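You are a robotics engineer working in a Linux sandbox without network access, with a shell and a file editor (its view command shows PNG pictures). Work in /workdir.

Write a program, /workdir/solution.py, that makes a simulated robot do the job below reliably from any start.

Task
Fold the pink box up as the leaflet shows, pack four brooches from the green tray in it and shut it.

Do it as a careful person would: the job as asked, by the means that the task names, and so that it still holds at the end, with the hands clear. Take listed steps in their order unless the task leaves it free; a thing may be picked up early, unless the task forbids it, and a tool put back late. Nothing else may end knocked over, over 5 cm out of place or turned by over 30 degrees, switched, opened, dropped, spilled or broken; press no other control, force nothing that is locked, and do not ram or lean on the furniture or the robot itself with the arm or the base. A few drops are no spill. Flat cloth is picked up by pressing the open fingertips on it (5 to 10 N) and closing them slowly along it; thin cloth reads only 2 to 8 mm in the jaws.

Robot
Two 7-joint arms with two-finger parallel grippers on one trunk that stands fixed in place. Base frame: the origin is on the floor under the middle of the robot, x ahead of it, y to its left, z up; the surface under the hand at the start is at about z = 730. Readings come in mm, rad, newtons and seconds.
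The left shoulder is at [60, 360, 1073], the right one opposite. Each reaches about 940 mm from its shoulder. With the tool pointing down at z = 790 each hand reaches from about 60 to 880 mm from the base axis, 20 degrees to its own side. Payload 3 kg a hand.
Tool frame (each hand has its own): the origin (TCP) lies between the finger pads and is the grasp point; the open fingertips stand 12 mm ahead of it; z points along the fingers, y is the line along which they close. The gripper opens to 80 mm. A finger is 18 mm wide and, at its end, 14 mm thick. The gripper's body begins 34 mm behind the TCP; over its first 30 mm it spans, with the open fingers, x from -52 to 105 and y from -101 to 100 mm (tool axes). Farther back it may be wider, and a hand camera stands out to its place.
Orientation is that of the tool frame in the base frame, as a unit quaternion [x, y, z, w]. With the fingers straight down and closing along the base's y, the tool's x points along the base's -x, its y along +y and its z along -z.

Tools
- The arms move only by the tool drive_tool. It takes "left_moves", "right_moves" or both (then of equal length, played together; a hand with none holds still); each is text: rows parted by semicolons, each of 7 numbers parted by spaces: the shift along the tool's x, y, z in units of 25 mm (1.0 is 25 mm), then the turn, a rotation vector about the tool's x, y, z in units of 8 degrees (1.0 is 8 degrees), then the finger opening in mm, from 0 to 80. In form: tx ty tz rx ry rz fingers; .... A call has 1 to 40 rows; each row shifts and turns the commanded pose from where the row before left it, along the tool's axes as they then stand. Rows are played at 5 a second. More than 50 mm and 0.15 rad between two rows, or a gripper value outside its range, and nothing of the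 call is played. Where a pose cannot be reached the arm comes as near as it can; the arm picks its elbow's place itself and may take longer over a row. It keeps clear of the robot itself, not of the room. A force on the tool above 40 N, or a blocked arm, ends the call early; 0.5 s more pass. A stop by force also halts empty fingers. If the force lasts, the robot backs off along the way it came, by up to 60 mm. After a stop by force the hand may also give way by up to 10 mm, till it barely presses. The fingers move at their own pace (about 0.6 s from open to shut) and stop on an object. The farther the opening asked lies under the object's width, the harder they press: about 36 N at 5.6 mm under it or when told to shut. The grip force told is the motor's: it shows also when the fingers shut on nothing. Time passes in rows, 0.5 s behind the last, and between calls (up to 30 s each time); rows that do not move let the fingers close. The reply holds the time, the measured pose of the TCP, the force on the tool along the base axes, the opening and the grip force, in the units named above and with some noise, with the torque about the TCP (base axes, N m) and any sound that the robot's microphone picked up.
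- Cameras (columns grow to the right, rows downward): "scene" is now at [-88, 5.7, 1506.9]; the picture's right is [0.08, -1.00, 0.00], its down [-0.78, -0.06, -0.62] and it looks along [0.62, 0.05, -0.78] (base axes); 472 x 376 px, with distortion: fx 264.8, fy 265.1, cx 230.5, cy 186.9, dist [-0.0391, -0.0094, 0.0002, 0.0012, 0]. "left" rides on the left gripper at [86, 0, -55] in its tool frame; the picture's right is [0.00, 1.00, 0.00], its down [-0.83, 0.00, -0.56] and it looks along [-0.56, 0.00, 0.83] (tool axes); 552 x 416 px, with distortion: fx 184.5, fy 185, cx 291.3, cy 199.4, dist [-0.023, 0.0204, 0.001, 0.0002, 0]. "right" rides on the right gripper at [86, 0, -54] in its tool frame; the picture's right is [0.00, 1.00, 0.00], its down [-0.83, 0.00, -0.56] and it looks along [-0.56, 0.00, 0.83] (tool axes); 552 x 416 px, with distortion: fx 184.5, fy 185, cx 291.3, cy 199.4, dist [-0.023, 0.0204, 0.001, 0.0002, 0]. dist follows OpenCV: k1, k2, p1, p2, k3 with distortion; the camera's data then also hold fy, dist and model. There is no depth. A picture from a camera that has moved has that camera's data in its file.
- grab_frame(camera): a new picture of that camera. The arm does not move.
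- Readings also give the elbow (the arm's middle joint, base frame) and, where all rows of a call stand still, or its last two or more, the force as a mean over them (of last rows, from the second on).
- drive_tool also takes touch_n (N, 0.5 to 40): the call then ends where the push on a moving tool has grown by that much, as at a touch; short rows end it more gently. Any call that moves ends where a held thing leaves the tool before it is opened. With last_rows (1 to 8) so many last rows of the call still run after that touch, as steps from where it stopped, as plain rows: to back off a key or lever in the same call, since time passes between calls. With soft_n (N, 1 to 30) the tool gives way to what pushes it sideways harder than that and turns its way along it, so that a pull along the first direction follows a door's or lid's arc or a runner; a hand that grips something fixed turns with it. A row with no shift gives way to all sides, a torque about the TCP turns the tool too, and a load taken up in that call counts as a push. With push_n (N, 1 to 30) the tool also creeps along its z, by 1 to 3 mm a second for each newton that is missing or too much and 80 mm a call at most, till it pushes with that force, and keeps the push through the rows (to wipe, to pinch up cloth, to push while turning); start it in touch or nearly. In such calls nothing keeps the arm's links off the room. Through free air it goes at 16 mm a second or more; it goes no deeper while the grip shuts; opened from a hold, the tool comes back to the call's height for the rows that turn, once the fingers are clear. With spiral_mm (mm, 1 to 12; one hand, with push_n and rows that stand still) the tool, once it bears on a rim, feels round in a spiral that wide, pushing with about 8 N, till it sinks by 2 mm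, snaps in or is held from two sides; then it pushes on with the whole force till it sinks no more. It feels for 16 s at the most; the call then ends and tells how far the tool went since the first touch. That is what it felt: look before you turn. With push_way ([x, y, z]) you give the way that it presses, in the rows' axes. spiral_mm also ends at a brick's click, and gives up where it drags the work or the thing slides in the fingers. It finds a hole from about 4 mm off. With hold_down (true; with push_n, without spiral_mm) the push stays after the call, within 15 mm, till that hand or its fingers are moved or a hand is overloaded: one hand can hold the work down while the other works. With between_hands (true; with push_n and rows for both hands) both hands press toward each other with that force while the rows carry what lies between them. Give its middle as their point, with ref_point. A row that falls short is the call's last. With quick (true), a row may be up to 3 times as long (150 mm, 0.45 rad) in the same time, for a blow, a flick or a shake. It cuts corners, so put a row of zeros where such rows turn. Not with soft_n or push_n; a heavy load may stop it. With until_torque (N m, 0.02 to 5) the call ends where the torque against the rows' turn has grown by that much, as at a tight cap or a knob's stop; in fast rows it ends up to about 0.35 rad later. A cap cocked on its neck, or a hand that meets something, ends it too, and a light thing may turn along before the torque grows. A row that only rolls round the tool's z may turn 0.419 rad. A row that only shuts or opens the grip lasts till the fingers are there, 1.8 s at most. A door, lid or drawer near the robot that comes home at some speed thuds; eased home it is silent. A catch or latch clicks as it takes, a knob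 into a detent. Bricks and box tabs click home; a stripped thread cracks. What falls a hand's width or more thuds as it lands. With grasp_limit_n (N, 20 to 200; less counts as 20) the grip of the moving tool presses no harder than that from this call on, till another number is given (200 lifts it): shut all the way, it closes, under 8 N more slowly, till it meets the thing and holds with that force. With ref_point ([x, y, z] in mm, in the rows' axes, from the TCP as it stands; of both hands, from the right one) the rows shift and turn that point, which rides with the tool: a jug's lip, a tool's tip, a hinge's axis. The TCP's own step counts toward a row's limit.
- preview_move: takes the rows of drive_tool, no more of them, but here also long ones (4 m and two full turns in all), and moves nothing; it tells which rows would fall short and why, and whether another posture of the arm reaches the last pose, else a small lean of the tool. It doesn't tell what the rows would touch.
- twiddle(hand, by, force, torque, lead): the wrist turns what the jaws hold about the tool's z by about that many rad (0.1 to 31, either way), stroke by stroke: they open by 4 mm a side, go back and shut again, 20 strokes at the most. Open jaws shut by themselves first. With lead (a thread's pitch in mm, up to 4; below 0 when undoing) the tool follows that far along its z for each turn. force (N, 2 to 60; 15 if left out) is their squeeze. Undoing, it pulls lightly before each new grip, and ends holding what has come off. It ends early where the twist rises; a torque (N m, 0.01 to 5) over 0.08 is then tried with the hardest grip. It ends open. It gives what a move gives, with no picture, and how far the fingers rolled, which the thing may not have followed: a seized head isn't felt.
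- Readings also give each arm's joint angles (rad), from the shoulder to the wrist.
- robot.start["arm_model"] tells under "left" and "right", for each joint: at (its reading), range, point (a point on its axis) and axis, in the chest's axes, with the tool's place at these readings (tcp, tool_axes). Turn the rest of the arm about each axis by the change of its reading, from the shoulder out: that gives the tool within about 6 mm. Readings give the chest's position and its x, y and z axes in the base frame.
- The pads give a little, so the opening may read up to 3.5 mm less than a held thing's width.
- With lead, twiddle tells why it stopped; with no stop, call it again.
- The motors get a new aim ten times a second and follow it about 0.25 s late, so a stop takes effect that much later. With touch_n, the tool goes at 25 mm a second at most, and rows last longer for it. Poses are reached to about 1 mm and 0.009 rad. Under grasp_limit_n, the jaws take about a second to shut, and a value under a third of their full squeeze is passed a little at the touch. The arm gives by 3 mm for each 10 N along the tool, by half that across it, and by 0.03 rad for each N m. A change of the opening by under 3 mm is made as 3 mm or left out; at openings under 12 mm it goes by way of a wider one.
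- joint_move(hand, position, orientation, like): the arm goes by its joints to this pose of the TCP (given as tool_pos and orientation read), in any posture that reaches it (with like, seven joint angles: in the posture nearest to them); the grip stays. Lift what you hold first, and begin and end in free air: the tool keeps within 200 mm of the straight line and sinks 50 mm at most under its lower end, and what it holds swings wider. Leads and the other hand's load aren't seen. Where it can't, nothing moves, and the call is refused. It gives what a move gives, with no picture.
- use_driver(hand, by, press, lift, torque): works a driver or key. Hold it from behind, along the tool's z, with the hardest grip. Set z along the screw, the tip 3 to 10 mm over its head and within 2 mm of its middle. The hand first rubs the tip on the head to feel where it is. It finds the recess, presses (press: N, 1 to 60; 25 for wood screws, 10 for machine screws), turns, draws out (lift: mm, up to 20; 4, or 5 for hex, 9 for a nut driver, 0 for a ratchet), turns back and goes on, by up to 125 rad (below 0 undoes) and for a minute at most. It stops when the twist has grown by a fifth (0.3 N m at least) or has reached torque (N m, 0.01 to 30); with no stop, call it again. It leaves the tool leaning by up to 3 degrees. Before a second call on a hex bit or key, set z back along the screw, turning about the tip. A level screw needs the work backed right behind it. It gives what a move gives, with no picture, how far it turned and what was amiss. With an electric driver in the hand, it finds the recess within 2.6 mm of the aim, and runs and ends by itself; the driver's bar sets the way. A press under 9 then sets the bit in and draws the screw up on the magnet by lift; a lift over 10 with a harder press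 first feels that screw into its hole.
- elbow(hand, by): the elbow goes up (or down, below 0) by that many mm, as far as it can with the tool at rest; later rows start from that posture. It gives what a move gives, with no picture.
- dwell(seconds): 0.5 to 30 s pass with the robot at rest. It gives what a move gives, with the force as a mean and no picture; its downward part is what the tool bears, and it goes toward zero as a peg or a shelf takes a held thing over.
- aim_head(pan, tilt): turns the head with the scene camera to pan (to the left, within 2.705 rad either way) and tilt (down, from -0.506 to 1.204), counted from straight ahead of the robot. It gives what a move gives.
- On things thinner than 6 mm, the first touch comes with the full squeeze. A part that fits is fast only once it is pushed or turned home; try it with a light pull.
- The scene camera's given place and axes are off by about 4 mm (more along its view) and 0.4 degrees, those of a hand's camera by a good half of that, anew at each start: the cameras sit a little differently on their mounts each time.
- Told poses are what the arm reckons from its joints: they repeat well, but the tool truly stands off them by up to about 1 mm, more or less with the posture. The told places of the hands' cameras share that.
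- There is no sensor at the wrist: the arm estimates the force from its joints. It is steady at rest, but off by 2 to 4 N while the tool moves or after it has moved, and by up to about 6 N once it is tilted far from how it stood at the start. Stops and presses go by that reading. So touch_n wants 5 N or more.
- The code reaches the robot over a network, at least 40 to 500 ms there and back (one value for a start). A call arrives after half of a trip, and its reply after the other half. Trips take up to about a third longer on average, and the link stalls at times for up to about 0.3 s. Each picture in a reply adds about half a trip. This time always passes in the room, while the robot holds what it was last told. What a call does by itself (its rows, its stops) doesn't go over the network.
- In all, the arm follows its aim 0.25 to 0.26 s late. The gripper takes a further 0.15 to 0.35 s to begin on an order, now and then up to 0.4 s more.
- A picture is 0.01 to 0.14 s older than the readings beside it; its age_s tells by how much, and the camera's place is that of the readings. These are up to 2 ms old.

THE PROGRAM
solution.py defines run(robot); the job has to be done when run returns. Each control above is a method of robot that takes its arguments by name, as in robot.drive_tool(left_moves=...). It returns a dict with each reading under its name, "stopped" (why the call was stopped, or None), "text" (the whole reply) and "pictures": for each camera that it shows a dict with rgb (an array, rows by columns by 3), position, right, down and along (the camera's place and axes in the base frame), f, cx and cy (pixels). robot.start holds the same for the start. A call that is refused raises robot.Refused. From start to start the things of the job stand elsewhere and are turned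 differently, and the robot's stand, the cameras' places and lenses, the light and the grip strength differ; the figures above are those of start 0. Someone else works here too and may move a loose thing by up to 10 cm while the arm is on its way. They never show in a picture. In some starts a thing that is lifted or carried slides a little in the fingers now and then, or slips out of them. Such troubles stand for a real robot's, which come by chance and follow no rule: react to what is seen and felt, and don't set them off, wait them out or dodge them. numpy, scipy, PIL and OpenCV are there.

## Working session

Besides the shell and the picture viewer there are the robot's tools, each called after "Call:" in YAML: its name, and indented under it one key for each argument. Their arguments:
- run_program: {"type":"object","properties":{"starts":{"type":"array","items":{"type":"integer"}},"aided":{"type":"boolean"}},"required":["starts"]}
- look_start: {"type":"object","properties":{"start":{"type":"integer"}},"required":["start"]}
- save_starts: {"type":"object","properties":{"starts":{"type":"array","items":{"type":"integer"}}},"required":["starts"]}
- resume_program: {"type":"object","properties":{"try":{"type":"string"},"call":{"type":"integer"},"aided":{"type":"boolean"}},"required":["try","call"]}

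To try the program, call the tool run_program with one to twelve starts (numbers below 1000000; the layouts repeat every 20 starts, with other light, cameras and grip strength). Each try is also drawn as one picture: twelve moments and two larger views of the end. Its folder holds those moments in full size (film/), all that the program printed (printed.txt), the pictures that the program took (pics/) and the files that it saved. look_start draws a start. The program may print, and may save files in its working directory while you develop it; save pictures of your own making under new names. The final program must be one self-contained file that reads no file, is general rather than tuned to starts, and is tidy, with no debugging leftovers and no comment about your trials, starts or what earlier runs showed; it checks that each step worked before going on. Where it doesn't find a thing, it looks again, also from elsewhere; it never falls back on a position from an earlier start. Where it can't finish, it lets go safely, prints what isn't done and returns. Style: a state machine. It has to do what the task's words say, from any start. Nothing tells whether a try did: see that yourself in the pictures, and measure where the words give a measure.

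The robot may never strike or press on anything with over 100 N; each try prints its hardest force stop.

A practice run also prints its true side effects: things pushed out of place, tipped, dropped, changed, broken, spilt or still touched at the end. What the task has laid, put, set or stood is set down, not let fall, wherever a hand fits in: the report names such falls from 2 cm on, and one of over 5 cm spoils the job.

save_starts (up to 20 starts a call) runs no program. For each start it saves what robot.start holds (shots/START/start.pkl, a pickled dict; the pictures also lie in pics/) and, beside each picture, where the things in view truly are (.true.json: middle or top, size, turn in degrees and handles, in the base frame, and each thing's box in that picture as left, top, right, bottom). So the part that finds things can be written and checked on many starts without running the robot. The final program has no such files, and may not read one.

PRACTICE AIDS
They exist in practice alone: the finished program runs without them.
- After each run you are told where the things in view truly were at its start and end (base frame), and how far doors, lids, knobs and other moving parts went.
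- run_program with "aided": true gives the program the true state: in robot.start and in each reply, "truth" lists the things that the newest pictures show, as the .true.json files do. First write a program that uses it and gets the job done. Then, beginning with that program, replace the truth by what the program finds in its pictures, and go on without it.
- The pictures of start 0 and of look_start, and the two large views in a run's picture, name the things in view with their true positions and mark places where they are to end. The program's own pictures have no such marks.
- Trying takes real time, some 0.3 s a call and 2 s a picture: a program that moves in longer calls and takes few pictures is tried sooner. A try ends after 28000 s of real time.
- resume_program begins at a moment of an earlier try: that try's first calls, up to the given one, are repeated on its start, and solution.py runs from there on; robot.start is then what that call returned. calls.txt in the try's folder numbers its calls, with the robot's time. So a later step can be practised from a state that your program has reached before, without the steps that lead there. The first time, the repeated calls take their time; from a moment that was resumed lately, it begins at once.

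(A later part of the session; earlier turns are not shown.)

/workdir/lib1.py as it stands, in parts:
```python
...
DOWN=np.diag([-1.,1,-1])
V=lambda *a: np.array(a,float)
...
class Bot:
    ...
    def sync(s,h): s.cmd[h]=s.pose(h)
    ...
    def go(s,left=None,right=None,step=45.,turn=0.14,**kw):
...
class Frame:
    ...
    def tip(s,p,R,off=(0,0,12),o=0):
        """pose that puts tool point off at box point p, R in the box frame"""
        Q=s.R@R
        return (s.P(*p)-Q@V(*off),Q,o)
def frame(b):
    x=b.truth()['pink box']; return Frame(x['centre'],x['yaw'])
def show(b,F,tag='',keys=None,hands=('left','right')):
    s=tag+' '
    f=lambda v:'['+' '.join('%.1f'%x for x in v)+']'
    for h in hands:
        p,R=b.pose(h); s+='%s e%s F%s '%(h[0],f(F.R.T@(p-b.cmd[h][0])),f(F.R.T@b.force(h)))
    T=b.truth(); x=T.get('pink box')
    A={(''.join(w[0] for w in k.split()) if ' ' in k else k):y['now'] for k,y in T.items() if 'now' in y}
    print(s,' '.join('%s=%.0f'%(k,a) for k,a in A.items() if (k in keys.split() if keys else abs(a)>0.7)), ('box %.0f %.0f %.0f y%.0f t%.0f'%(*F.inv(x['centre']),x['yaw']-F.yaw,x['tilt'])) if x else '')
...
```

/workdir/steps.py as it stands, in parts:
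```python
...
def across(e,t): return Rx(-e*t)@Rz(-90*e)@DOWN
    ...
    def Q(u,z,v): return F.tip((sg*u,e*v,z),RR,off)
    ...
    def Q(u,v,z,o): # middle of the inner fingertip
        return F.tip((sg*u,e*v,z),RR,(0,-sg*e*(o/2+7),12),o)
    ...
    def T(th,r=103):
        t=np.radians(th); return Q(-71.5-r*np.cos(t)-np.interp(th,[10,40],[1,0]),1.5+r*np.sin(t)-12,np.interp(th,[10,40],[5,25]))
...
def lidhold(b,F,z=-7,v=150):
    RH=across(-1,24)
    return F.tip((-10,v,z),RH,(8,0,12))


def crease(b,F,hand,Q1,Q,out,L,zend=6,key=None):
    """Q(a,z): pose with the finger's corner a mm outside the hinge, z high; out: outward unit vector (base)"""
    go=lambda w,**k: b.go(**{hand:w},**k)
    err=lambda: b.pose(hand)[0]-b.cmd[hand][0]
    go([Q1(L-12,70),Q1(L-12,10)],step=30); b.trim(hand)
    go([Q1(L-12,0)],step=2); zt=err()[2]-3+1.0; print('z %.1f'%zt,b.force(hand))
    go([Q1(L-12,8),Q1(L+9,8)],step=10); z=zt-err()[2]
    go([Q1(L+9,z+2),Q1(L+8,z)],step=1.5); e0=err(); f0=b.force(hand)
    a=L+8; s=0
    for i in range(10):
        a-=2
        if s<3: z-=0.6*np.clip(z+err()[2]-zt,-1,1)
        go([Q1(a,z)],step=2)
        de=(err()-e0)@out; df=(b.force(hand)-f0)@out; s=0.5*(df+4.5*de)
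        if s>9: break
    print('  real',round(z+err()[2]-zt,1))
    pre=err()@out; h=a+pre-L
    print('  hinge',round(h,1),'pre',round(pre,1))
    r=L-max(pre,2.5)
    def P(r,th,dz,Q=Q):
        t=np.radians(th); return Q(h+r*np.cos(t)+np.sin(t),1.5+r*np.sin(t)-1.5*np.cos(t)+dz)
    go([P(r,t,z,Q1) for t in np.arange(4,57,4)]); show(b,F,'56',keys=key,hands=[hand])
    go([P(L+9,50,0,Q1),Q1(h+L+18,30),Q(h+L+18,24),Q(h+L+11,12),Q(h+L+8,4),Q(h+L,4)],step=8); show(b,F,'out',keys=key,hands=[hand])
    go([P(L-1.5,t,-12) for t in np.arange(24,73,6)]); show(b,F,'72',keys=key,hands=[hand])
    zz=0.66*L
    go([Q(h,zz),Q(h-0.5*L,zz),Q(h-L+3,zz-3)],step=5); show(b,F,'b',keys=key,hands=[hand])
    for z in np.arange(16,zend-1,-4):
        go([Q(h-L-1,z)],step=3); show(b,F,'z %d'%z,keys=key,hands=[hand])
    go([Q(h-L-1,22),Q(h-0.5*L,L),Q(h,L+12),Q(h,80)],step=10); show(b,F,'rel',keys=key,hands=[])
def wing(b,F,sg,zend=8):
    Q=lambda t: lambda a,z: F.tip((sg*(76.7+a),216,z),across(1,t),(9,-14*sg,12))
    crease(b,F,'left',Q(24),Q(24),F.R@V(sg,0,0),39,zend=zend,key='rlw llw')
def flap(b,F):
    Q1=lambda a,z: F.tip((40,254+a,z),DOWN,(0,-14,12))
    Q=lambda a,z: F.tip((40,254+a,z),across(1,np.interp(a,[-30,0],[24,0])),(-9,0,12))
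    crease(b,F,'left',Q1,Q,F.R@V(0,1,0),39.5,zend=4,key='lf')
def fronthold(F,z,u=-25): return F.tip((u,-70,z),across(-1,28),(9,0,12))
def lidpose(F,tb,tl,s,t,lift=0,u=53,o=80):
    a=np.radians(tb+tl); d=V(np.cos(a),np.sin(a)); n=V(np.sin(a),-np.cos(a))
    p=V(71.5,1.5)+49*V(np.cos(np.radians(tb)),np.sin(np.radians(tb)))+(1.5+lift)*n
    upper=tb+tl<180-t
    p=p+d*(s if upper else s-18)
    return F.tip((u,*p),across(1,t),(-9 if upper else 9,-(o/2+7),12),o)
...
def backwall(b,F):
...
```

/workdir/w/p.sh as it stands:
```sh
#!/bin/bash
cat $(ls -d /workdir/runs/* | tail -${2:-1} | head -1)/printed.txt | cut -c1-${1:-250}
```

```bash
cd /workdir; python3 - <<'E'
s=open('steps.py').read()
s=s.replace("def crease(b,F,hand,Q1,Q,out,L,zend=6,key=None):","def crease(b,F,hand,Q1,Q,out,L,zend=6,key=None,top=None):")
s=s.replace("""    zz=0.66*L
""","""    zz=0.66*L
    if top:
        a=h+(zz-1.5)/np.tan(np.radians(top))+1.5/np.sin(np.radians(top))
        go([Q(a,zz)],step=3); show(b,F,'top',keys=key,hands=[hand])
        go([Q(h+L,zz),Q(h+L,80)],step=10); show(b,F,'rel',keys=key,hands=[]); return
""")
s=s.replace("def wing(b,F,sg,zend=8):","def wing(b,F,sg,zend=8,top=None):").replace("zend=zend,key='rlw llw')","zend=zend,key='rlw llw',top=top)")
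s=s.replace("39.5,zend=4,key='lf')","39.5,zend=12,key='lf',top=top)").replace("def flap(b,F):","def flap(b,F,top=None):")
open('steps.py','w').write(s)
E
cat > main.py <<'E'
def run(robot):
    b=Bot(robot); F=frame(b); print(F.c,F.yaw)
    b.cmd['right']=lidhold(b,F,-8)[:2]
    wing(b,F,1,top=100); wing(b,F,-1,12); b.go(left=[F.tip((40,310,90),DOWN)]); flap(b,F)
    b.go(left=[F.tip((0,330,140),across(1,24))],right=[lidhold(b,F,90),F.tip((0,-20,130),across(-1,24))]); show(b,F,'end')
    b.sync('left'); b.sync('right')
    F=frame(b); backwall(b,F)
E
cat lib1.py steps.py main.py > solution.py
```

```text
(no output)
```

Call:
resume_program:
  try: "runs/038_start17"
  call: 99
  aided: true

```text
start 17: the program ran to its end; ended at 332 s after 69 calls; force stops 0; side effects: none; picture: runs/041_start17/film.png
truly, at the start (base frame, mm): pink box middle [526.0, 114.0, 731.0], turned -5.0 degrees; brooch middle [626.0, -287.0, 746.0], turned 38.0 degrees; pink box inside top [526.0, 115.0, 733.0], turned -5.0 degrees; brooch middle [676.0, -232.0, 746.0], turned -42.0 degrees; brooch middle [570.0, -237.0, 746.0], turned 78.0 degrees; brooch middle [620.0, -181.0, 746.0], turned -2.0 degrees; green tray middle [623.0, -234.0, 735.0], turned 138.0 degrees; pink box right side middle [631.0, 104.0, 731.0], turned to -0.0 degrees (shut 90.0, open 0.0); box leaflet middle [878.0, 152.0, 863.0], turned -95.0 degrees; pink box right back ear middle [640.0, 199.0, 731.0], turned to 0.0 degrees (shut 90.0, open 0.0); pink box right front ear middle [622.0, 7.0, 731.0], turned to -0.0 degrees (shut 90.0, open 0.0); pink box back wall middle [534.0, 210.0, 731.0], turned to -0.0 degrees (shut 90.0, open 0.0); pink box right lid wing middle [638.0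, 294.0, 731.0], turned to 0.0 degrees (shut 90.0, open 0.0); pink box front wall middle [517.0, 18.0, 731.0], turned to -0.0 degrees (shut 90.0, open 0.0); pink box wall top middle [514.0, -10.0, 731.0], turned to -0.0 degrees (shut 90.0, open 0.0); pink box lid middle [543.0, 300.0, 731.0], turned to 0.0 degrees (shut 90.0, open 0.0)
truly, at the end (base frame, mm): pink box middle [534.0, 116.0, 731.0], turned -3.0 degrees; brooch middle [626.0, -287.0, 746.0], turned 38.0 degrees; pink box inside top [534.0, 118.0, 733.0], turned -3.0 degrees; brooch middle [676.0, -232.0, 746.0], turned -42.0 degrees; brooch middle [570.0, -237.0, 746.0], turned 78.0 degrees; brooch middle [620.0, -181.0, 746.0], turned -2.0 degrees; pink box wall top middle [530.0, 48.0, 781.0], turned to 85.0 degrees (shut 90.0, open 0.0); pink box inner wall middle [531.0, 51.0, 757.0], turned to 94.2 degrees (shut 90.0, open 0.0); pink box front wall middle [530.0, 44.0, 756.0], turned to 89.4 degrees (shut 90.0, open 0.0); pink box right front ear middle [583.0, 45.0, 756.0], turned to 89.6 degrees (shut 90.0, open 0.0); pink box left front ear middle [478.0, 51.0, 756.0], turned to 89.6 degrees (shut 90.0, open 0.0); pink box right lid wing middle [632.0, 269.0, 814.0], turned to 45.1 degrees (shut 90.0, open 0.0); pink box lid flap middle [545.0, 319.0, 859.0], turned to 88.9 degrees (shut 90.0, open 0.0); pink box right side middle [616.0, 112.0, 756.0], turned to 89.6 degrees (shut 90.0, open 0.0); pink box left side middle [453.0, 120.0, 756.0], turned to 89.6 degrees (shut 90.0, open 0.0); pink box lid middle [543.0, 279.0, 802.0], turned to 1.4 degrees (shut 90.0, open 0.0)
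truly, parts that move: pink box right side turns from 90 (shut) to 0 (open) degrees: -0 at the start, -0 to 89.8 on the way, 89.6 at the end; pink box right back ear turns from 90 (shut) to 0 (open) degrees: 0 at the start, 0 to 172 on the way, 89.6 at the end; pink box right front ear turns from 90 (shut) to 0 (open) degrees: -0 at the start, -0 to 90 on the way, 89.6 at the end; pink box back wall turns from 90 (shut) to 0 (open) degrees: -0 at the start, -0.1 to 90.2 on the way, 90.2 at the end; pink box right lid wing turns from 90 (shut) to 0 (open) degrees: 0 at the start, -0.1 to 91.4 on the way, 45.1 at the end; pink box front wall turns from 90 (shut) to 0 (open) degrees: -0 at the start, -0 to 90.5 on the way, 89.4 at the end; pink box wall top turns from 90 (shut) to 0 (open) degrees: -0 at the start, -0 to 86 on the way, 85 at the end; pink box lid turns from 90 (shut) to 0 (open) degrees: 0 at the start, -0.2 to 13.4 on the way, 1.4 at the end
0.8 0.0 0.7] F[-5.3 1.2 4.2]  llw=68 rlw=45 box 1 -1 2 y-1 t0
b l e[-0.6 0.3 -0.9] F[-2.7 0.1 0.8]  llw=150 rlw=45 box 0 0 2 y-1 t0
z 16 l e[0.0 0.1 -0.1] F[-1.3 2.1 1.8]  llw=161 rlw=45 box 0 0 2 y-1 t0
z 12 l e[1.3 0.2 0.6] F[0.5 1.2 2.8]  llw=166 rlw=45 box 0 0 2 y-1 t0
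rel  llw=88 rlw=45 box 0 0 2 y-1 t0
z 1.4 [-4.8  0.3 10.6]
  real -0.1
  hinge -2.6 pre 3.4
56 l e[0.7 2.3 1.7] F[-0.5 9.8 3.7]  lf=52 box -2 -2 2 y-2 t0
out l e[-0.2 0.2 0.3] F[0.6 3.4 -0.4]  lf=22 box -2 -2 2 y-2 t0
72 l e[0.6 1.7 1.5] F[-0.1 7.5 2.6]  lf=70 box -2 -2 2 y-2 t0
b l e[0.8 0.6 1.4] F[-0.1 3.0 0.8]  lf=150 box -2 -2 2 y-2 t0
z 16 l e[0.7 0.9 1.0] F[0.9 4.5 3.2]  lf=164 box -2 -2 2 y-2 t0
z 12 l e[0.8 -0.2 1.8] F[-0.1 0.9 5.3]  lf=172 box -2 -2 2 y-2 t0
rel  lf=89 box -2 -2 2 y-2 t0
end l e[0.8 -0.2 0.6] F[0.1 1.0 -0.6] r e[-1.1 -0.9 1.6] F[-0.1 -0.2 -0.1]  wt=86 iw=94 fw=89 rfe=90 rs=90 ls=90 lf=89 rbe=89 lbe=91 box -3 -2 2 y-2 t0
pinch o9.1 l e[0.8 0.1 -0.2] F[-1.8 1.4 -0.3] r e[0.6 0.1 -0.3] F[0.6 0.2 0.6]  lf=89 box 0 0 2 y0 t0
tipped l e[0.8 0.1 -0.2] F[-1.4 1.1 -0.9] r e[0.5 -0.2 0.8] F[0.9 0.7 -0.3]  lf=89 box 0 -3 20 y0 t14
under l e[0.4 -0.1 -0.2] F[-0.1 1.8 0.7] r e[0.4 -0.5 0.6] F[0.7 0.7 -0.2]  lf=89 lid=-0 box 0 -3 20 y0 t13
down l e[0.3 0.5 -0.6] F[0.7 1.6 -0.1] r e[0.5 -0.6 0.4] F[0.9 -1.2 1.2]  lf=89 lid=8 box 0 -1 3 y0 t1
g 32 l e[0.5 0.8 -0.5] F[0.4 2.6 1.3] r e[0.4 -0.6 0.1] F[0.6 -2.1 0.8]  lf=89 lid=13 box 0 0 3 y0 t1
g 52 l e[0.3 0.5 -0.9] F[-2.5 3.3 0.0] r e[0.3 -0.3 0.3] F[0.8 -1.3 0.8]  lf=89 lid=12 box 0 0 3 y0 t1
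g 72 l e[-0.1 0.6 -0.4] F[-0.2 2.8 -0.9] r e[0.3 -0.4 0.4] F[0.8 -1.2 0.5]  lf=89 lid=11 box 0 0 4 y0 t1
at 100 120 l e[0.3 0.9 -0.6] F[0.3 3.1 -1.1] r e[0.3 -0.4 0.4] F[0.9 -1.5 0.6]  lid=10 lf=89 box 0 0 4 y0 t1
at 92 90 l e[0.8 1.3 -0.4] F[3.2 3.0 0.7] r e[0.3 0.0 0.4] F[-0.5 -0.8 0.3]  lid=11 bw=72 box -1 -0 2 y1 t0
at 84 65 l e[1.2 1.2 0.0] F[1.8 3.5 0.3] r e[0.5 -0.5 0.5] F[-0.2 -2.0 0.3]  lid=9 bw=77 box -1 -0 2 y1 t0
at 78 60 l e[0.8 1.2 -0.4] F[1.3 1.9 0.1] r e[0.5 -0.3 0.5] F[0.1 -2.0 0.2]  bw=83 lid=6 box 0 0 2 y0 t0
at 73 58 l e[0.3 1.8 -0.9] F[-0.4 3.2 -0.1] r e[0.7 -0.4 0.6] F[0.7 -2.3 0.2]  bw=87 lid=5 box 0 0 2 y0 t0
at 70 58 l e[0.3 1.6 -0.6] F[0.3 3.7 -0.8] r e[0.6 -0.5 0.5] F[1.0 -2.3 0.1]  bw=90 lid=4 box 0 -1 2 y0 t0
rel l e[0.3 0.4 -0.4] F[0.2 0.9 -0.8] r e[0.6 -0.1 0.6] F[1.2 -0.7 0.1]  lf=89 lid=2 box 0 0 2 y0 t0
free l e[0.3 0.8 -0.5] F[-0.7 1.2 -0.6] r e[0.8 -0.3 0.5] F[1.9 -1.0 1.6]  lf=89 lid=1 box 0 0 1 y0 t0
```

```bash
cd /workdir; cat > main.py <<'E'
def run(robot):
    b=Bot(robot); F=frame(b); print(F.c,F.yaw); K='bw lid lf rlw llw'
    p,R=b.cmd['left']
    b.go(left=[(p-V(0,0,10),R,80)],step=2); show(b,F,'dz',keys=K,hands=['left'])
    for i in range(2): b.last=robot.dwell(seconds=30); show(b,F,'dw',keys=K,hands=['left'])
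    for dz in (4,0,-4,-12,-20):
        b.go(left=[(p-V(0,0,dz),R,80)],step=4); show(b,F,'dz %d'%dz,keys=K,hands=['left'])
    for tl in range(75,20,-10):
        b.go(left=[lidpose(F,80,tl+10,115,30)],step=10); show(b,F,'tl %d'%tl,keys=K,hands=['left'])
    b.go(left=[lidpose(F,60,30,115,30)],step=10); show(b,F,'free',keys=K,hands=['left'])
    b.last=robot.dwell(seconds=20); show(b,F,'dw',keys=K,hands=['left'])
E
cat lib1.py steps.py main.py > solution.py
```

```text
(no output)
```

Call:
resume_program:
  try: "runs/039_start17"
  call: 194
  aided: true

```text
start 17: the program ran to its end; ended at 460 s after 16 calls; force stops 0; side effects: none; picture: runs/042_start17/film.png
truly, at the start (base frame, mm): pink box middle [526.0, 114.0, 731.0], turned -5.0 degrees; brooch middle [626.0, -287.0, 746.0], turned 38.0 degrees; pink box inside top [526.0, 115.0, 733.0], turned -5.0 degrees; brooch middle [676.0, -232.0, 746.0], turned -42.0 degrees; brooch middle [570.0, -237.0, 746.0], turned 78.0 degrees; brooch middle [620.0, -181.0, 746.0], turned -2.0 degrees; green tray middle [623.0, -234.0, 735.0], turned 138.0 degrees; pink box right side middle [631.0, 104.0, 731.0], turned to -0.0 degrees (shut 90.0, open 0.0); box leaflet middle [878.0, 152.0, 863.0], turned -95.0 degrees; pink box right back ear middle [640.0, 199.0, 731.0], turned to 0.0 degrees (shut 90.0, open 0.0); pink box right front ear middle [622.0, 7.0, 731.0], turned to -0.0 degrees (shut 90.0, open 0.0); pink box back wall middle [534.0, 210.0, 731.0], turned to -0.0 degrees (shut 90.0, open 0.0); pink box right lid wing middle [638.0, 294.0, 731.0], turned to 0.0 degrees (shut 90.0, open 0.0); pink box front wall middle [517.0, 18.0, 731.0], turned to -0.0 degrees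 (shut 90.0, open 0.0); pink box wall top middle [514.0, -10.0, 731.0], turned to -0.0 degrees (shut 90.0, open 0.0); pink box lid middle [543.0, 300.0, 731.0], turned to 0.0 degrees (shut 90.0, open 0.0)
truly, at the end (base frame, mm): pink box middle [540.0, 113.0, 731.0], turned -7.0 degrees; brooch middle [626.0, -287.0, 746.0], turned 38.0 degrees; brooch middle [676.0, -232.0, 746.0], turned -42.0 degrees; brooch middle [570.0, -237.0, 746.0], turned 78.0 degrees; brooch middle [620.0, -181.0, 746.0], turned -2.0 degrees; pink box wall top middle [531.0, 45.0, 781.0], turned to 84.9 degrees (shut 90.0, open 0.0); pink box lid flap middle [534.0, 70.0, 833.0], turned to 96.5 degrees (shut 90.0, open 0.0); pink box front wall middle [531.0, 42.0, 756.0], turned to 89.4 degrees (shut 90.0, open 0.0); pink box right lid wing middle [618.0, 112.0, 802.0], turned to 87.5 degrees (shut 90.0, open 0.0); pink box left lid wing middle [464.0, 132.0, 802.0], turned to 87.5 degrees (shut 90.0, open 0.0); pink box right back ear middle [602.0, 174.0, 756.0], turned to 89.1 degrees (shut 90.0, open 0.0); pink box left side middle [459.0, 124.0, 756.0], turned to 89.6 degrees (shut 90.0, open 0.0); pink box lid middle [543.0, 134.0, 816.0], turned to 64.8 degrees (shut 90.0, open 0.0); pink box back wall middle [549.0, 187.0, 756.0], turned to 83.1 degrees (shut 90.0, open 0.0); pink box right side middle [621.0, 103.0, 756.0], turned to 89.6 degrees (shut 90.0, open 0.0); pink box left back ear middle [495.0, 188.0, 756.0], turned to 89.1 degrees (shut 90.0, open 0.0)
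truly, parts that move: pink box right side turns from 90 (shut) to 0 (open) degrees: -0 at the start, -0 to 89.6 on the way, 89.6 at the end; pink box right back ear turns from 90 (shut) to 0 (open) degrees: 0 at the start, 0 to 90 on the way, 89.1 at the end; pink box right front ear turns from 90 (shut) to 0 (open) degrees: -0 at the start, -0 to -0 on the way, -0 at the end; pink box back wall turns from 90 (shut) to 0 (open) degrees: -0 at the start, -0 to 90.5 on the way, 83.1 at the end; pink box right lid wing turns from 90 (shut) to 0 (open) degrees: 0 at the start, 0 to 87.9 on the way, 87.5 at the end; pink box front wall turns from 90 (shut) to 0 (open) degrees: -0 at the start, -0 to 89.4 on the way, 89.4 at the end; pink box wall top turns from 90 (shut) to 0 (open) degrees: -0 at the start, -0 to 84.9 on the way, 84.9 at the end; pink box lid turns from 90 (shut) to 0 (open) degrees: 0 at the start, 0 to 93 on the way, 64.8 at the end
[539. 115. 730.] -6.0
dz l e[0.8 -0.0 5.7] F[-3.4 0.9 12.1]  rlw=88 lid=92 lf=96 bw=90 llw=88 box 0 0 1 y0 t0
dw l e[1.3 0.0 5.5] F[-2.0 0.8 11.4]  rlw=88 lid=93 lf=100 bw=90 llw=88 box 1 0 1 y0 t0
dw l e[1.4 0.1 4.9] F[-1.6 0.8 10.5]  rlw=88 lid=93 lf=104 bw=90 llw=88 box 1 1 1 y0 t0
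dz 4 l e[0.4 0.1 0.2] F[-0.8 0.6 0.8]  rlw=88 lid=93 lf=99 bw=90 llw=88 box -0 1 1 y0 t0
dz 0 l e[1.0 0.5 0.8] F[0.3 0.4 0.1]  rlw=88 lid=91 lf=97 bw=89 llw=88 box -0 1 1 y0 t0
dz -4 l e[0.8 0.5 0.0] F[0.2 0.1 -0.7]  rlw=88 lid=90 lf=96 bw=89 llw=88 box -0 1 1 y0 t0
dz -12 l e[0.5 -0.4 0.8] F[0.2 0.4 0.1]  rlw=88 lid=86 lf=96 bw=87 llw=88 box 0 -1 1 y-1 t0
dz -20 l e[0.4 0.0 0.5] F[-0.5 1.0 -1.9]  rlw=88 lid=82 lf=96 bw=86 llw=88 box 0 -2 1 y-1 t0
tl 75 l e[0.2 0.5 0.6] F[-2.3 0.9 0.3]  rlw=88 lid=78 lf=96 llw=88 bw=86 box 1 -1 1 y-1 t0
tl 65 l e[0.4 0.7 0.2] F[-0.0 0.3 -1.3]  rlw=88 lid=70 lf=96 llw=88 bw=84 box 1 -1 1 y-1 t0
tl 55 l e[0.3 0.5 0.1] F[0.7 0.7 -1.0]  rlw=88 lid=65 lf=96 llw=88 bw=83 box 1 -2 1 y-1 t0
tl 45 l e[0.4 0.0 0.2] F[0.4 -0.1 -0.7]  rlw=88 lid=65 lf=96 llw=88 bw=83 box 1 -2 1 y-1 t0
tl 35 l e[0.5 0.1 0.1] F[-0.3 0.7 -1.9]  rlw=88 lid=65 lf=96 llw=88 bw=83 box 1 -2 1 y-1 t0
tl 25 l e[0.2 0.5 -0.0] F[0.3 -1.1 0.2]  rlw=88 lid=65 lf=96 llw=88 bw=83 box 1 -2 1 y-1 t0
free l e[-0.4 0.1 0.2] F[0.1 -0.6 0.4]  lf=96 rlw=88 llw=88 lid=65 bw=83 box 1 -2 1 y-1 t0
dw l e[-0.2 0.1 0.2] F[-0.1 -0.2 0.2]  lf=96 rlw=88 llw=88 lid=65 bw=83 box 1 -2 1 y-1 t0
```

```bash
cd /workdir; sed -i 's/for i in range(2): b.last=robot.dwell(seconds=30); show(b,F,.dw.,keys=K,hands=\[.left.\])/for i in range(10): b.last=robot.dwell(seconds=30)/; s/V(0,0,10),R,80/V(0,0,6),R,80/' main.py; cat main.py; cat lib1.py steps.py main.py > solution.py
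```

```text
def run(robot):
    b=Bot(robot); F=frame(b); print(F.c,F.yaw); K='bw lid lf rlw llw'
    p,R=b.cmd['left']
    b.go(left=[(p-V(0,0,6),R,80)],step=2); show(b,F,'dz',keys=K,hands=['left'])
    for i in range(10): b.last=robot.dwell(seconds=30)
    for dz in (4,0,-4,-12,-20):
        b.go(left=[(p-V(0,0,dz),R,80)],step=4); show(b,F,'dz %d'%dz,keys=K,hands=['left'])
    for tl in range(75,20,-10):
        b.go(left=[lidpose(F,80,tl+10,115,30)],step=10); show(b,F,'tl %d'%tl,keys=K,hands=['left'])
    b.go(left=[lidpose(F,60,30,115,30)],step=10); show(b,F,'free',keys=K,hands=['left'])
    b.last=robot.dwell(seconds=20); show(b,F,'dw',keys=K,hands=['left'])
```

Call:
resume_program:
  try: "runs/039_start17"
  call: 194
  aided: true

```text
start 17: the program ran to its end; ended at 703 s after 24 calls; force stops 0; side effects: none; picture: runs/043_start17/film.png
truly, at the start (base frame, mm): pink box middle [526.0, 114.0, 731.0], turned -5.0 degrees; brooch middle [626.0, -287.0, 746.0], turned 38.0 degrees; pink box inside top [526.0, 115.0, 733.0], turned -5.0 degrees; brooch middle [676.0, -232.0, 746.0], turned -42.0 degrees; brooch middle [570.0, -237.0, 746.0], turned 78.0 degrees; brooch middle [620.0, -181.0, 746.0], turned -2.0 degrees; green tray middle [623.0, -234.0, 735.0], turned 138.0 degrees; pink box right side middle [631.0, 104.0, 731.0], turned to -0.0 degrees (shut 90.0, open 0.0); box leaflet middle [878.0, 152.0, 863.0], turned -95.0 degrees; pink box right back ear middle [640.0, 199.0, 731.0], turned to 0.0 degrees (shut 90.0, open 0.0); pink box right front ear middle [622.0, 7.0, 731.0], turned to -0.0 degrees (shut 90.0, open 0.0); pink box back wall middle [534.0, 210.0, 731.0], turned to -0.0 degrees (shut 90.0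, open 0.0); pink box right lid wing middle [638.0, 294.0, 731.0], turned to 0.0 degrees (shut 90.0, open 0.0); pink box front wall middle [517.0, 18.0, 731.0], turned to -0.0 degrees (shut 90.0, open 0.0); pink box wall top middle [514.0, -10.0, 731.0], turned to -0.0 degrees (shut 90.0, open 0.0); pink box lid middle [543.0, 300.0, 731.0], turned to 0.0 degrees (shut 90.0, open 0.0)
truly, at the end (base frame, mm): pink box middle [540.0, 114.0, 731.0], turned -7.0 degrees; brooch middle [626.0, -287.0, 746.0], turned 38.0 degrees; brooch middle [676.0, -232.0, 746.0], turned -42.0 degrees; brooch middle [570.0, -237.0, 746.0], turned 78.0 degrees; brooch middle [620.0, -181.0, 746.0], turned -2.0 degrees; pink box wall top middle [532.0, 46.0, 781.0], turned to 84.8 degrees (shut 90.0, open 0.0); pink box lid flap middle [535.0, 72.0, 835.0], turned to 96.5 degrees (shut 90.0, open 0.0); pink box front wall middle [531.0, 43.0, 756.0], turned to 89.4 degrees (shut 90.0, open 0.0); pink box right lid wing middle [618.0, 114.0, 803.0], turned to 87.4 degrees (shut 90.0, open 0.0); pink box left lid wing middle [464.0, 132.0, 803.0], turned to 87.4 degrees (shut 90.0, open 0.0); pink box right back ear middle [602.0, 176.0, 756.0], turned to 89.1 degrees (shut 90.0, open 0.0); pink box left side middle [459.0, 124.0, 756.0], turned to 89.6 degrees (shut 90.0, open 0.0); pink box lid middle [542.0, 136.0, 817.0], turned to 63.9 degrees (shut 90.0, open 0.0); pink box back wall middle [549.0, 188.0, 756.0], turned to 82.8 degrees (shut 90.0, open 0.0); pink box right side middle [621.0, 104.0, 756.0], turned to 89.5 degrees (shut 90.0, open 0.0); pink box left back ear middle [494.0, 189.0, 756.0], turned to 89.1 degrees (shut 90.0, open 0.0)
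truly, parts that move: pink box right side turns from 90 (shut) to 0 (open) degrees: -0 at the start, -0 to 89.5 on the way, 89.5 at the end; pink box right back ear turns from 90 (shut) to 0 (open) degrees: 0 at the start, 0 to 90 on the way, 89.1 at the end; pink box right front ear turns from 90 (shut) to 0 (open) degrees: -0 at the start, -0 to -0 on the way, -0 at the end; pink box back wall turns from 90 (shut) to 0 (open) degrees: -0 at the start, -0 to 90.5 on the way, 82.8 at the end; pink box right lid wing turns from 90 (shut) to 0 (open) degrees: 0 at the start, 0 to 87.9 on the way, 87.4 at the end; pink box front wall turns from 90 (shut) to 0 (open) degrees: -0 at the start, -0 to 89.4 on the way, 89.4 at the end; pink box wall top turns from 90 (shut) to 0 (open) degrees: -0 at the start, -0 to 84.9 on the way, 84.8 at the end; pink box lid turns from 90 (shut) to 0 (open) degrees: 0 at the start, 0 to 92.7 on the way, 63.9 at the end
[539. 115. 730.] -6.0
dz l e[0.5 -0.1 2.2] F[-1.0 -0.0 5.4]  rlw=88 lid=92 lf=97 bw=90 llw=88 box 0 0 1 y0 t0
dz 4 l e[0.5 0.1 0.4] F[-0.7 0.0 2.2]  rlw=88 lid=93 lf=98 bw=90 llw=88 box -0 1 1 y0 t0
dz 0 l e[0.1 0.2 0.7] F[-1.4 -0.2 0.4]  rlw=88 lid=91 lf=97 bw=90 llw=88 box -0 1 1 y0 t0
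dz -4 l e[0.2 0.5 0.8] F[-0.2 -0.6 0.8]  rlw=88 lid=89 lf=96 bw=89 llw=88 box 0 0 1 y0 t0
dz -12 l e[0.0 0.8 0.7] F[-1.6 0.8 -0.6]  rlw=88 lid=86 lf=96 bw=87 llw=88 box 0 0 1 y0 t0
dz -20 l e[0.0 0.8 0.5] F[-1.3 0.1 -1.2]  rlw=88 lid=82 lf=96 bw=86 llw=88 box 0 -2 1 y-1 t0
tl 75 l e[-0.1 0.6 0.2] F[-0.2 0.4 -0.4]  rlw=88 lid=79 lf=96 llw=88 bw=86 box 1 0 1 y0 t0
tl 65 l e[0.5 0.2 0.4] F[-1.5 0.1 -1.4]  rlw=88 lid=70 lf=96 llw=88 bw=84 box 1 -1 1 y-1 t0
tl 55 l e[0.3 0.4 1.0] F[-0.2 0.2 -1.2]  rlw=87 lid=64 lf=96 llw=87 bw=83 box 1 -1 1 y-1 t0
tl 45 l e[0.2 0.4 0.6] F[-0.5 1.0 -1.3]  rlw=87 lid=64 lf=96 llw=87 bw=83 box 1 -1 1 y-1 t0
tl 35 l e[0.2 0.4 0.1] F[-0.6 0.6 -1.5]  rlw=87 lid=64 lf=96 llw=87 bw=83 box 1 -1 1 y-1 t0
tl 25 l e[0.4 -0.1 0.2] F[-1.2 -0.4 -1.2]  rlw=87 lid=64 lf=96 llw=87 bw=83 box 1 -1 1 y-1 t0
free l e[0.3 0.2 0.3] F[-0.7 0.9 0.4]  lf=96 rlw=87 llw=87 lid=64 bw=83 box 1 -1 1 y-1 t0
dw l e[0.3 0.4 -0.0] F[-1.3 1.0 0.8]  lf=96 rlw=87 llw=87 lid=64 bw=83 box 1 -1 1 y-1 t0
```

```bash
cd /workdir; tail -2 runs/041_start17/calls.txt; cat >> steps.py <<'E'
def straddle(F,tb,tl,s,ui,rho,t=30,o=80,lift=0):
    """inner pad's tip edge on the lid at (ui,s); hand rolled by rho about the lid's long axis"""
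    a=np.radians(tb+tl); d=V(0,np.cos(a),np.sin(a)); n=V(0,np.sin(a),-np.cos(a))
    R=Rot.from_rotvec(-d*np.radians(rho)).as_matrix()@across(1,t)
    p=V(ui,71.5,1.5)+49*V(0,np.cos(np.radians(tb)),np.sin(np.radians(tb)))+d*s
    off=V(0,-o/2,12)
    cs=np.array([(x,-o/2-y,12) for x in (-9,9) for y in (0,14)])
    low=((cs-off)@R.T@n).min()
    return F.tip(p+(1.5+lift-low)*n,R,off,o)
E
cat > main.py <<'E'
def run(robot):
    b=Bot(robot); F=frame(b); print(F.c,F.yaw); K='bw lid lf rlw llw'
    def C(v,z,t=30): return F.tip((100,v,z),across(1,t),(-9,0,12),80)
    def A(r,g,t=30): return C(71.5+r*np.cos(np.radians(g)),1.5+r*np.sin(np.radians(g)),t)
    def hold(z): return F.tip((-50,-76,z),across(-1,28),(9,-47,12),80)
    b.go(left=[C(260,110),A(165,28)],right=[hold(120),hold(62)])
    b.go(right=[hold(43)],step=3); show(b,F,'hold',keys=K)
    b.go(left=[A(np.interp(g,[12,60,80],[168,158,155]),g) for g in np.arange(32,81,4)]); show(b,F,'g80',keys=K)
    b.go(left=[straddle(F,89,t,100,60,0) for t in range(0,41,5)],step=10); show(b,F,'tl 40',keys=K)
    b.go(left=[straddle(F,89,40,100,40,22)],step=10); show(b,F,'rolled',keys=K)
    for ui in (25,12,2):
        b.go(left=[straddle(F,89,42,100,ui,22)],step=5); show(b,F,'ui %d'%ui,keys=K)
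    for tl in (50,55,60,63):
        b.go(left=[straddle(F,89,tl,100,2,22)],step=5); show(b,F,'tl %d'%tl,keys=K)
    b.go(left=[straddle(F,89,63,100,15,22),straddle(F,89,63,100,20,0)],step=5); show(b,F,'off',keys=K)
    b.go(right=[hold(60),F.tip((-50,-130,90),across(-1,28),(9,-47,12),80)],step=10); show(b,F,'away',keys=K)
    for tb,tl in ((84,70),(82,76),(82,82),(83,86),(86,88),(89,90),(90,92),(90,95)):
        b.go(left=[straddle(F,tb,tl,100,20,0)],step=4); show(b,F,'tl %d %d'%(tb,tl),keys=K,hands=['left'])
    for l in (2,6,12,25,50):
        b.go(left=[straddle(F,90,92,100,20,0,lift=l)],step=10); show(b,F,'rel %d'%l,keys=K,hands=[])
    b.last=robot.dwell(seconds=5); show(b,F,'dw',keys=K,hands=[])
E
cat lib1.py steps.py main.py > solution.py; python3 - <<'E'
exec(open('/workdir/solution.py').read())
F=Frame((0,0),0)
p,R,o=straddle(F,89,42,100,2,22); print(p+R@V(0,-40,12)-F.c,p+R@V(0,40,12)-F.c,R)
E
```

```text
167 329.8 s drive_tool
168 332.1 s drive_tool
[  2.    9.9 128.7] [ 76.2 -12.7 109.1] [[ 0.1  0.9 -0.4]
 [ 0.8 -0.3 -0.4]
 [-0.5 -0.2 -0.8]]
```

Call:
resume_program:
  try: "runs/041_start17"
  call: 168
  aided: true

```text
start 17: the program ran to its end; ended at 376 s after 28 calls; force stops 1, the hardest at 43 N; side effects: brooch box lid is still touched; picture: runs/044_start17/film.png
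truly, at the start (base frame, mm): pink box middle [526.0, 114.0, 731.0], turned -5.0 degrees; brooch middle [626.0, -287.0, 746.0], turned 38.0 degrees; pink box inside top [526.0, 115.0, 733.0], turned -5.0 degrees; brooch middle [676.0, -232.0, 746.0], turned -42.0 degrees; brooch middle [570.0, -237.0, 746.0], turned 78.0 degrees; brooch middle [620.0, -181.0, 746.0], turned -2.0 degrees; green tray middle [623.0, -234.0, 735.0], turned 138.0 degrees; pink box right side middle [631.0, 104.0, 731.0], turned to -0.0 degrees (shut 90.0, open 0.0); box leaflet middle [878.0, 152.0, 863.0], turned -95.0 degrees; pink box right back ear middle [640.0, 199.0, 731.0], turned to 0.0 degrees (shut 90.0, open 0.0); pink box right front ear middle [622.0, 7.0, 731.0], turned to -0.0 degrees (shut 90.0, open 0.0); pink box back wall middle [534.0, 210.0, 731.0], turned to -0.0 degrees (shut 90.0, open 0.0); pink box right lid wing middle [638.0, 294.0, 731.0], turned to 0.0 degrees (shut 90.0, open 0.0); pink box front wall middle [517.0, 18.0, 731.0], turned to -0.0 degrees (shut 90.0, open 0.0); pink box wall top middle [514.0, -10.0, 731.0], turned to -0.0 degrees (shut 90.0, open 0.0); pink box lid middle [543.0, 300.0, 731.0], turned to 0.0 degrees (shut 90.0, open 0.0)
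truly, at the end (base frame, mm): pink box middle [522.0, 111.0, 731.0], turned 0.0 degrees; pink box right lid wing middle [618.0, 124.0, 810.0], turned to 3.0 degrees (shut 90.0, open 0.0); pink box lid flap middle [522.0, 49.0, 837.0], turned to 32.9 degrees (shut 90.0, open 0.0); pink box lid middle [522.0, 128.0, 810.0], turned to 69.5 degrees (shut 90.0, open 0.0); pink box right side middle [604.0, 111.0, 756.0], turned to 88.9 degrees (shut 90.0, open 0.0); pink box wall top middle [522.0, 43.0, 781.0], turned to 85.0 degrees (shut 90.0, open 0.0); pink box front wall middle [522.0, 40.0, 756.0], turned to 89.4 degrees (shut 90.0, open 0.0); pink box right back ear middle [577.0, 179.0, 756.0], turned to 89.5 degrees (shut 90.0, open 0.0); pink box left lid wing middle [445.0, 118.0, 795.0], turned to 87.6 degrees (shut 90.0, open 0.0); pink box left side middle [441.0, 112.0, 756.0], turned to 89.5 degrees (shut 90.0, open 0.0); pink box back wall middle [523.0, 185.0, 756.0], turned to 84.3 degrees (shut 90.0, open 0.0); pink box left back ear middle [469.0, 180.0, 756.0], turned to 89.2 degrees (shut 90.0, open 0.0); box leaflet middle [878.0, 152.0, 863.0], turned -95.0 degrees; green tray middle [623.0, -234.0, 735.0], turned 138.0 degrees
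truly, parts that move: pink box right side turns from 90 (shut) to 0 (open) degrees: -0 at the start, -0 to 88.9 on the way, 88.9 at the end; pink box right back ear turns from 90 (shut) to 0 (open) degrees: 0 at the start, 0 to 95.5 on the way, 89.5 at the end; pink box right front ear turns from 90 (shut) to 0 (open) degrees: -0 at the start, -0 to -0 on the way, -0 at the end; pink box back wall turns from 90 (shut) to 0 (open) degrees: -0 at the start, -1.2 to 90.7 on the way, 84.3 at the end; pink box right lid wing turns from 90 (shut) to 0 (open) degrees: 0 at the start, -13.3 to 91.4 on the way, 3 at the end; pink box front wall turns from 90 (shut) to 0 (open) degrees: -0 at the start, -0 to 90.5 on the way, 89.4 at the end; pink box wall top turns from 90 (shut) to 0 (open) degrees: -0 at the start, -0 to 86 on the way, 85 at the end; pink box lid turns from 90 (shut) to 0 (open) degrees: 0 at the start, -0.2 to 87.8 on the way, 69.5 at the end
5] F[-0.2 0.2 3.2] r e[0.4 0.3 5.3] F[-1.5 -2.4 12.4]  rlw=45 lid=38 lf=89 llw=88 bw=90 box 1 0 2 y0 t0
ui 25 l e[1.5 0.7 0.4] F[4.0 1.8 3.9] r e[0.7 0.3 5.2] F[-1.5 -3.1 12.1]  rlw=52 lf=89 lid=42 llw=88 bw=90 box -5 7 5 y5 t3
ui 12 l e[2.0 0.9 1.4] F[3.2 2.8 2.5] r e[0.7 -0.5 4.7] F[-0.9 -3.9 11.3]  rlw=58 lf=89 llw=88 lid=44 bw=90 box -17 15 9 y12 t6
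ui 2 l e[0.5 -0.4 -0.2] F[1.2 1.3 1.7] r e[0.8 0.1 4.4] F[0.0 -2.4 10.5]  rlw=45 lf=89 lid=46 llw=88 bw=90 box -19 17 9 y14 t6
tl 50 l e[0.8 0.1 0.0] F[0.4 2.2 3.7] r e[1.0 -0.2 4.3] F[0.1 -4.1 11.0]  rlw=39 lf=89 llw=88 lid=53 bw=90 box -19 17 9 y14 t6
tl 55 l e[0.3 -0.5 0.2] F[0.3 4.0 3.8] r e[0.9 -0.3 4.3] F[0.4 -2.9 9.4]  lf=89 rlw=31 lid=58 llw=88 bw=91 box -16 15 8 y12 t5
tl 60 l e[0.3 0.1 0.4] F[-0.5 0.9 3.0] r e[1.0 -0.1 4.3] F[-0.3 -3.1 10.7]  lf=89 rlw=23 llw=88 lid=63 bw=91 box -16 15 7 y11 t5
tl 63 l e[1.3 0.3 0.5] F[-2.2 3.4 5.2] r e[1.1 -0.3 4.2] F[-0.1 -3.2 10.0]  lf=93 rlw=20 llw=88 lid=66 bw=91 box -16 14 7 y11 t5
off l e[0.9 -0.3 0.5] F[0.3 1.2 -0.4] r e[1.0 0.2 3.3] F[0.5 -1.8 7.7]  rlw=19 llw=88 lf=89 lid=66 bw=91 box -14 14 2 y10 t1
away l e[0.2 -0.2 -0.1] F[-0.3 0.3 0.9] r e[0.2 -0.1 -0.5] F[0.3 -0.3 -0.6]  rlw=19 lf=87 lid=66 llw=88 bw=91 box -12 14 1 y7 t0
tl 84 70 l e[0.0 -0.1 -0.3] F[-0.2 -0.3 2.1]  rlw=18 lf=87 lid=67 llw=88 bw=91 box -12 14 1 y6 t0
tl 82 76 l e[1.2 0.1 -0.0] F[-0.2 0.1 2.7]  rlw=14 lf=87 lid=70 llw=88 bw=91 box -12 14 1 y6 t0
tl 82 82 l e[1.2 2.2 5.2] F[1.0 3.6 14.3]  rlw=12 lf=87 lid=72 llw=88 bw=91 box -12 14 1 y6 t0
tl 83 86 l e[1.7 4.6 11.6] F[-3.1 11.0 29.5]  rlw=12 lf=86 lid=72 llw=88 bw=91 box -12 14 1 y6 t0
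SHORT left 19.8
STOPPED stopped in row 3 (left hand): the force on the tool passed its limit at 43 N (the readings are from after the 
tl 86 88 l e[0.0 0.0 0.0] F[0.7 1.4 1.5]  rlw=9 lf=82 lid=73 bw=91 llw=88 box -12 13 1 y6 t0
tl 89 90 l e[3.0 3.6 7.7] F[-0.2 7.5 16.3]  rlw=-10 lid=86 lf=28 bw=91 llw=88 box -12 8 6 y5 t3
tl 90 92 l e[3.5 4.4 10.6] F[-1.2 7.7 22.6]  rlw=-13 lid=88 lf=7 bw=91 llw=88 box -12 8 7 y5 t4
tl 90 95 l e[3.9 4.2 15.0] F[-3.7 8.8 35.0]  rlw=-13 lid=88 lf=1 bw=91 llw=88 box -12 8 7 y5 t4
rel 2  rlw=-13 lid=88 lf=4 bw=91 llw=88 box -12 7 7 y5 t4
rel 6  rlw=-13 lid=88 lf=8 bw=91 llw=88 box -13 5 7 y5 t4
rel 12  rlw=-12 lid=86 lf=28 bw=91 llw=88 box -15 4 7 y5 t4
rel 25  rlw=3 lid=78 lf=33 llw=88 bw=89 box -12 1 1 y4 t0
rel 50  rlw=3 lf=33 lid=69 llw=88 bw=84 box -12 -6 1 y3 t0
dw  rlw=3 lf=33 lid=70 llw=88 bw=84 box -12 -6 1 y3 t0
```

```bash
cd /workdir; w/p.sh 200 | head -12
```

```text
[534. 116. 730.] -3.0
hold l e[0.3 -0.3 0.7] F[1.0 1.2 0.8] r e[-0.0 0.6 5.4] F[-2.8 -2.7 13.2]  rlw=45 lf=89 lid=1 bw=37 llw=88 box 0 0 1 y0 t0
g80 l e[-0.1 -0.3 0.3] F[-0.9 2.5 -0.7] r e[0.1 0.4 5.3] F[-2.5 -2.7 12.8]  rlw=45 lf=89 lid=6 llw=88 bw=77 box 0 0 2 y0 t0
tl 40 l e[0.0 0.3 0.3] F[-1.5 2.1 0.9] r e[0.3 0.2 5.3] F[-1.9 -2.7 12.3]  rlw=45 llw=88 lid=37 lf=89 bw=90 box 1 0 3 y0 t1
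rolled l e[0.4 0.2 0.5] F[-0.2 0.2 3.2] r e[0.4 0.3 5.3] F[-1.5 -2.4 12.4]  rlw=45 lid=38 lf=89 llw=88 bw=90 box 1 0 2 y0 t0
ui 25 l e[1.5 0.7 0.4] F[4.0 1.8 3.9] r e[0.7 0.3 5.2] F[-1.5 -3.1 12.1]  rlw=52 lf=89 lid=42 llw=88 bw=90 box -5 7 5 y5 t3
ui 12 l e[2.0 0.9 1.4] F[3.2 2.8 2.5] r e[0.7 -0.5 4.7] F[-0.9 -3.9 11.3]  rlw=58 lf=89 llw=88 lid=44 bw=90 box -17 15 9 y12 t6
ui 2 l e[0.5 -0.4 -0.2] F[1.2 1.3 1.7] r e[0.8 0.1 4.4] F[0.0 -2.4 10.5]  rlw=45 lf=89 lid=46 llw=88 bw=90 box -19 17 9 y14 t6
tl 50 l e[0.8 0.1 0.0] F[0.4 2.2 3.7] r e[1.0 -0.2 4.3] F[0.1 -4.1 11.0]  rlw=39 lf=89 llw=88 lid=53 bw=90 box -19 17 9 y14 t6
tl 55 l e[0.3 -0.5 0.2] F[0.3 4.0 3.8] r e[0.9 -0.3 4.3] F[0.4 -2.9 9.4]  lf=89 rlw=31 lid=58 llw=88 bw=91 box -16 15 8 y12 t5
tl 60 l e[0.3 0.1 0.4] F[-0.5 0.9 3.0] r e[1.0 -0.1 4.3] F[-0.3 -3.1 10.7]  lf=89 rlw=23 llw=88 lid=63 bw=91 box -16 15 7 y11 t5
tl 63 l e[1.3 0.3 0.5] F[-2.2 3.4 5.2] r e[1.1 -0.3 4.2] F[-0.1 -3.2 10.0]  lf=93 rlw=20 llw=88 lid=66 bw=91 box -16 14 7 y11 t5
```

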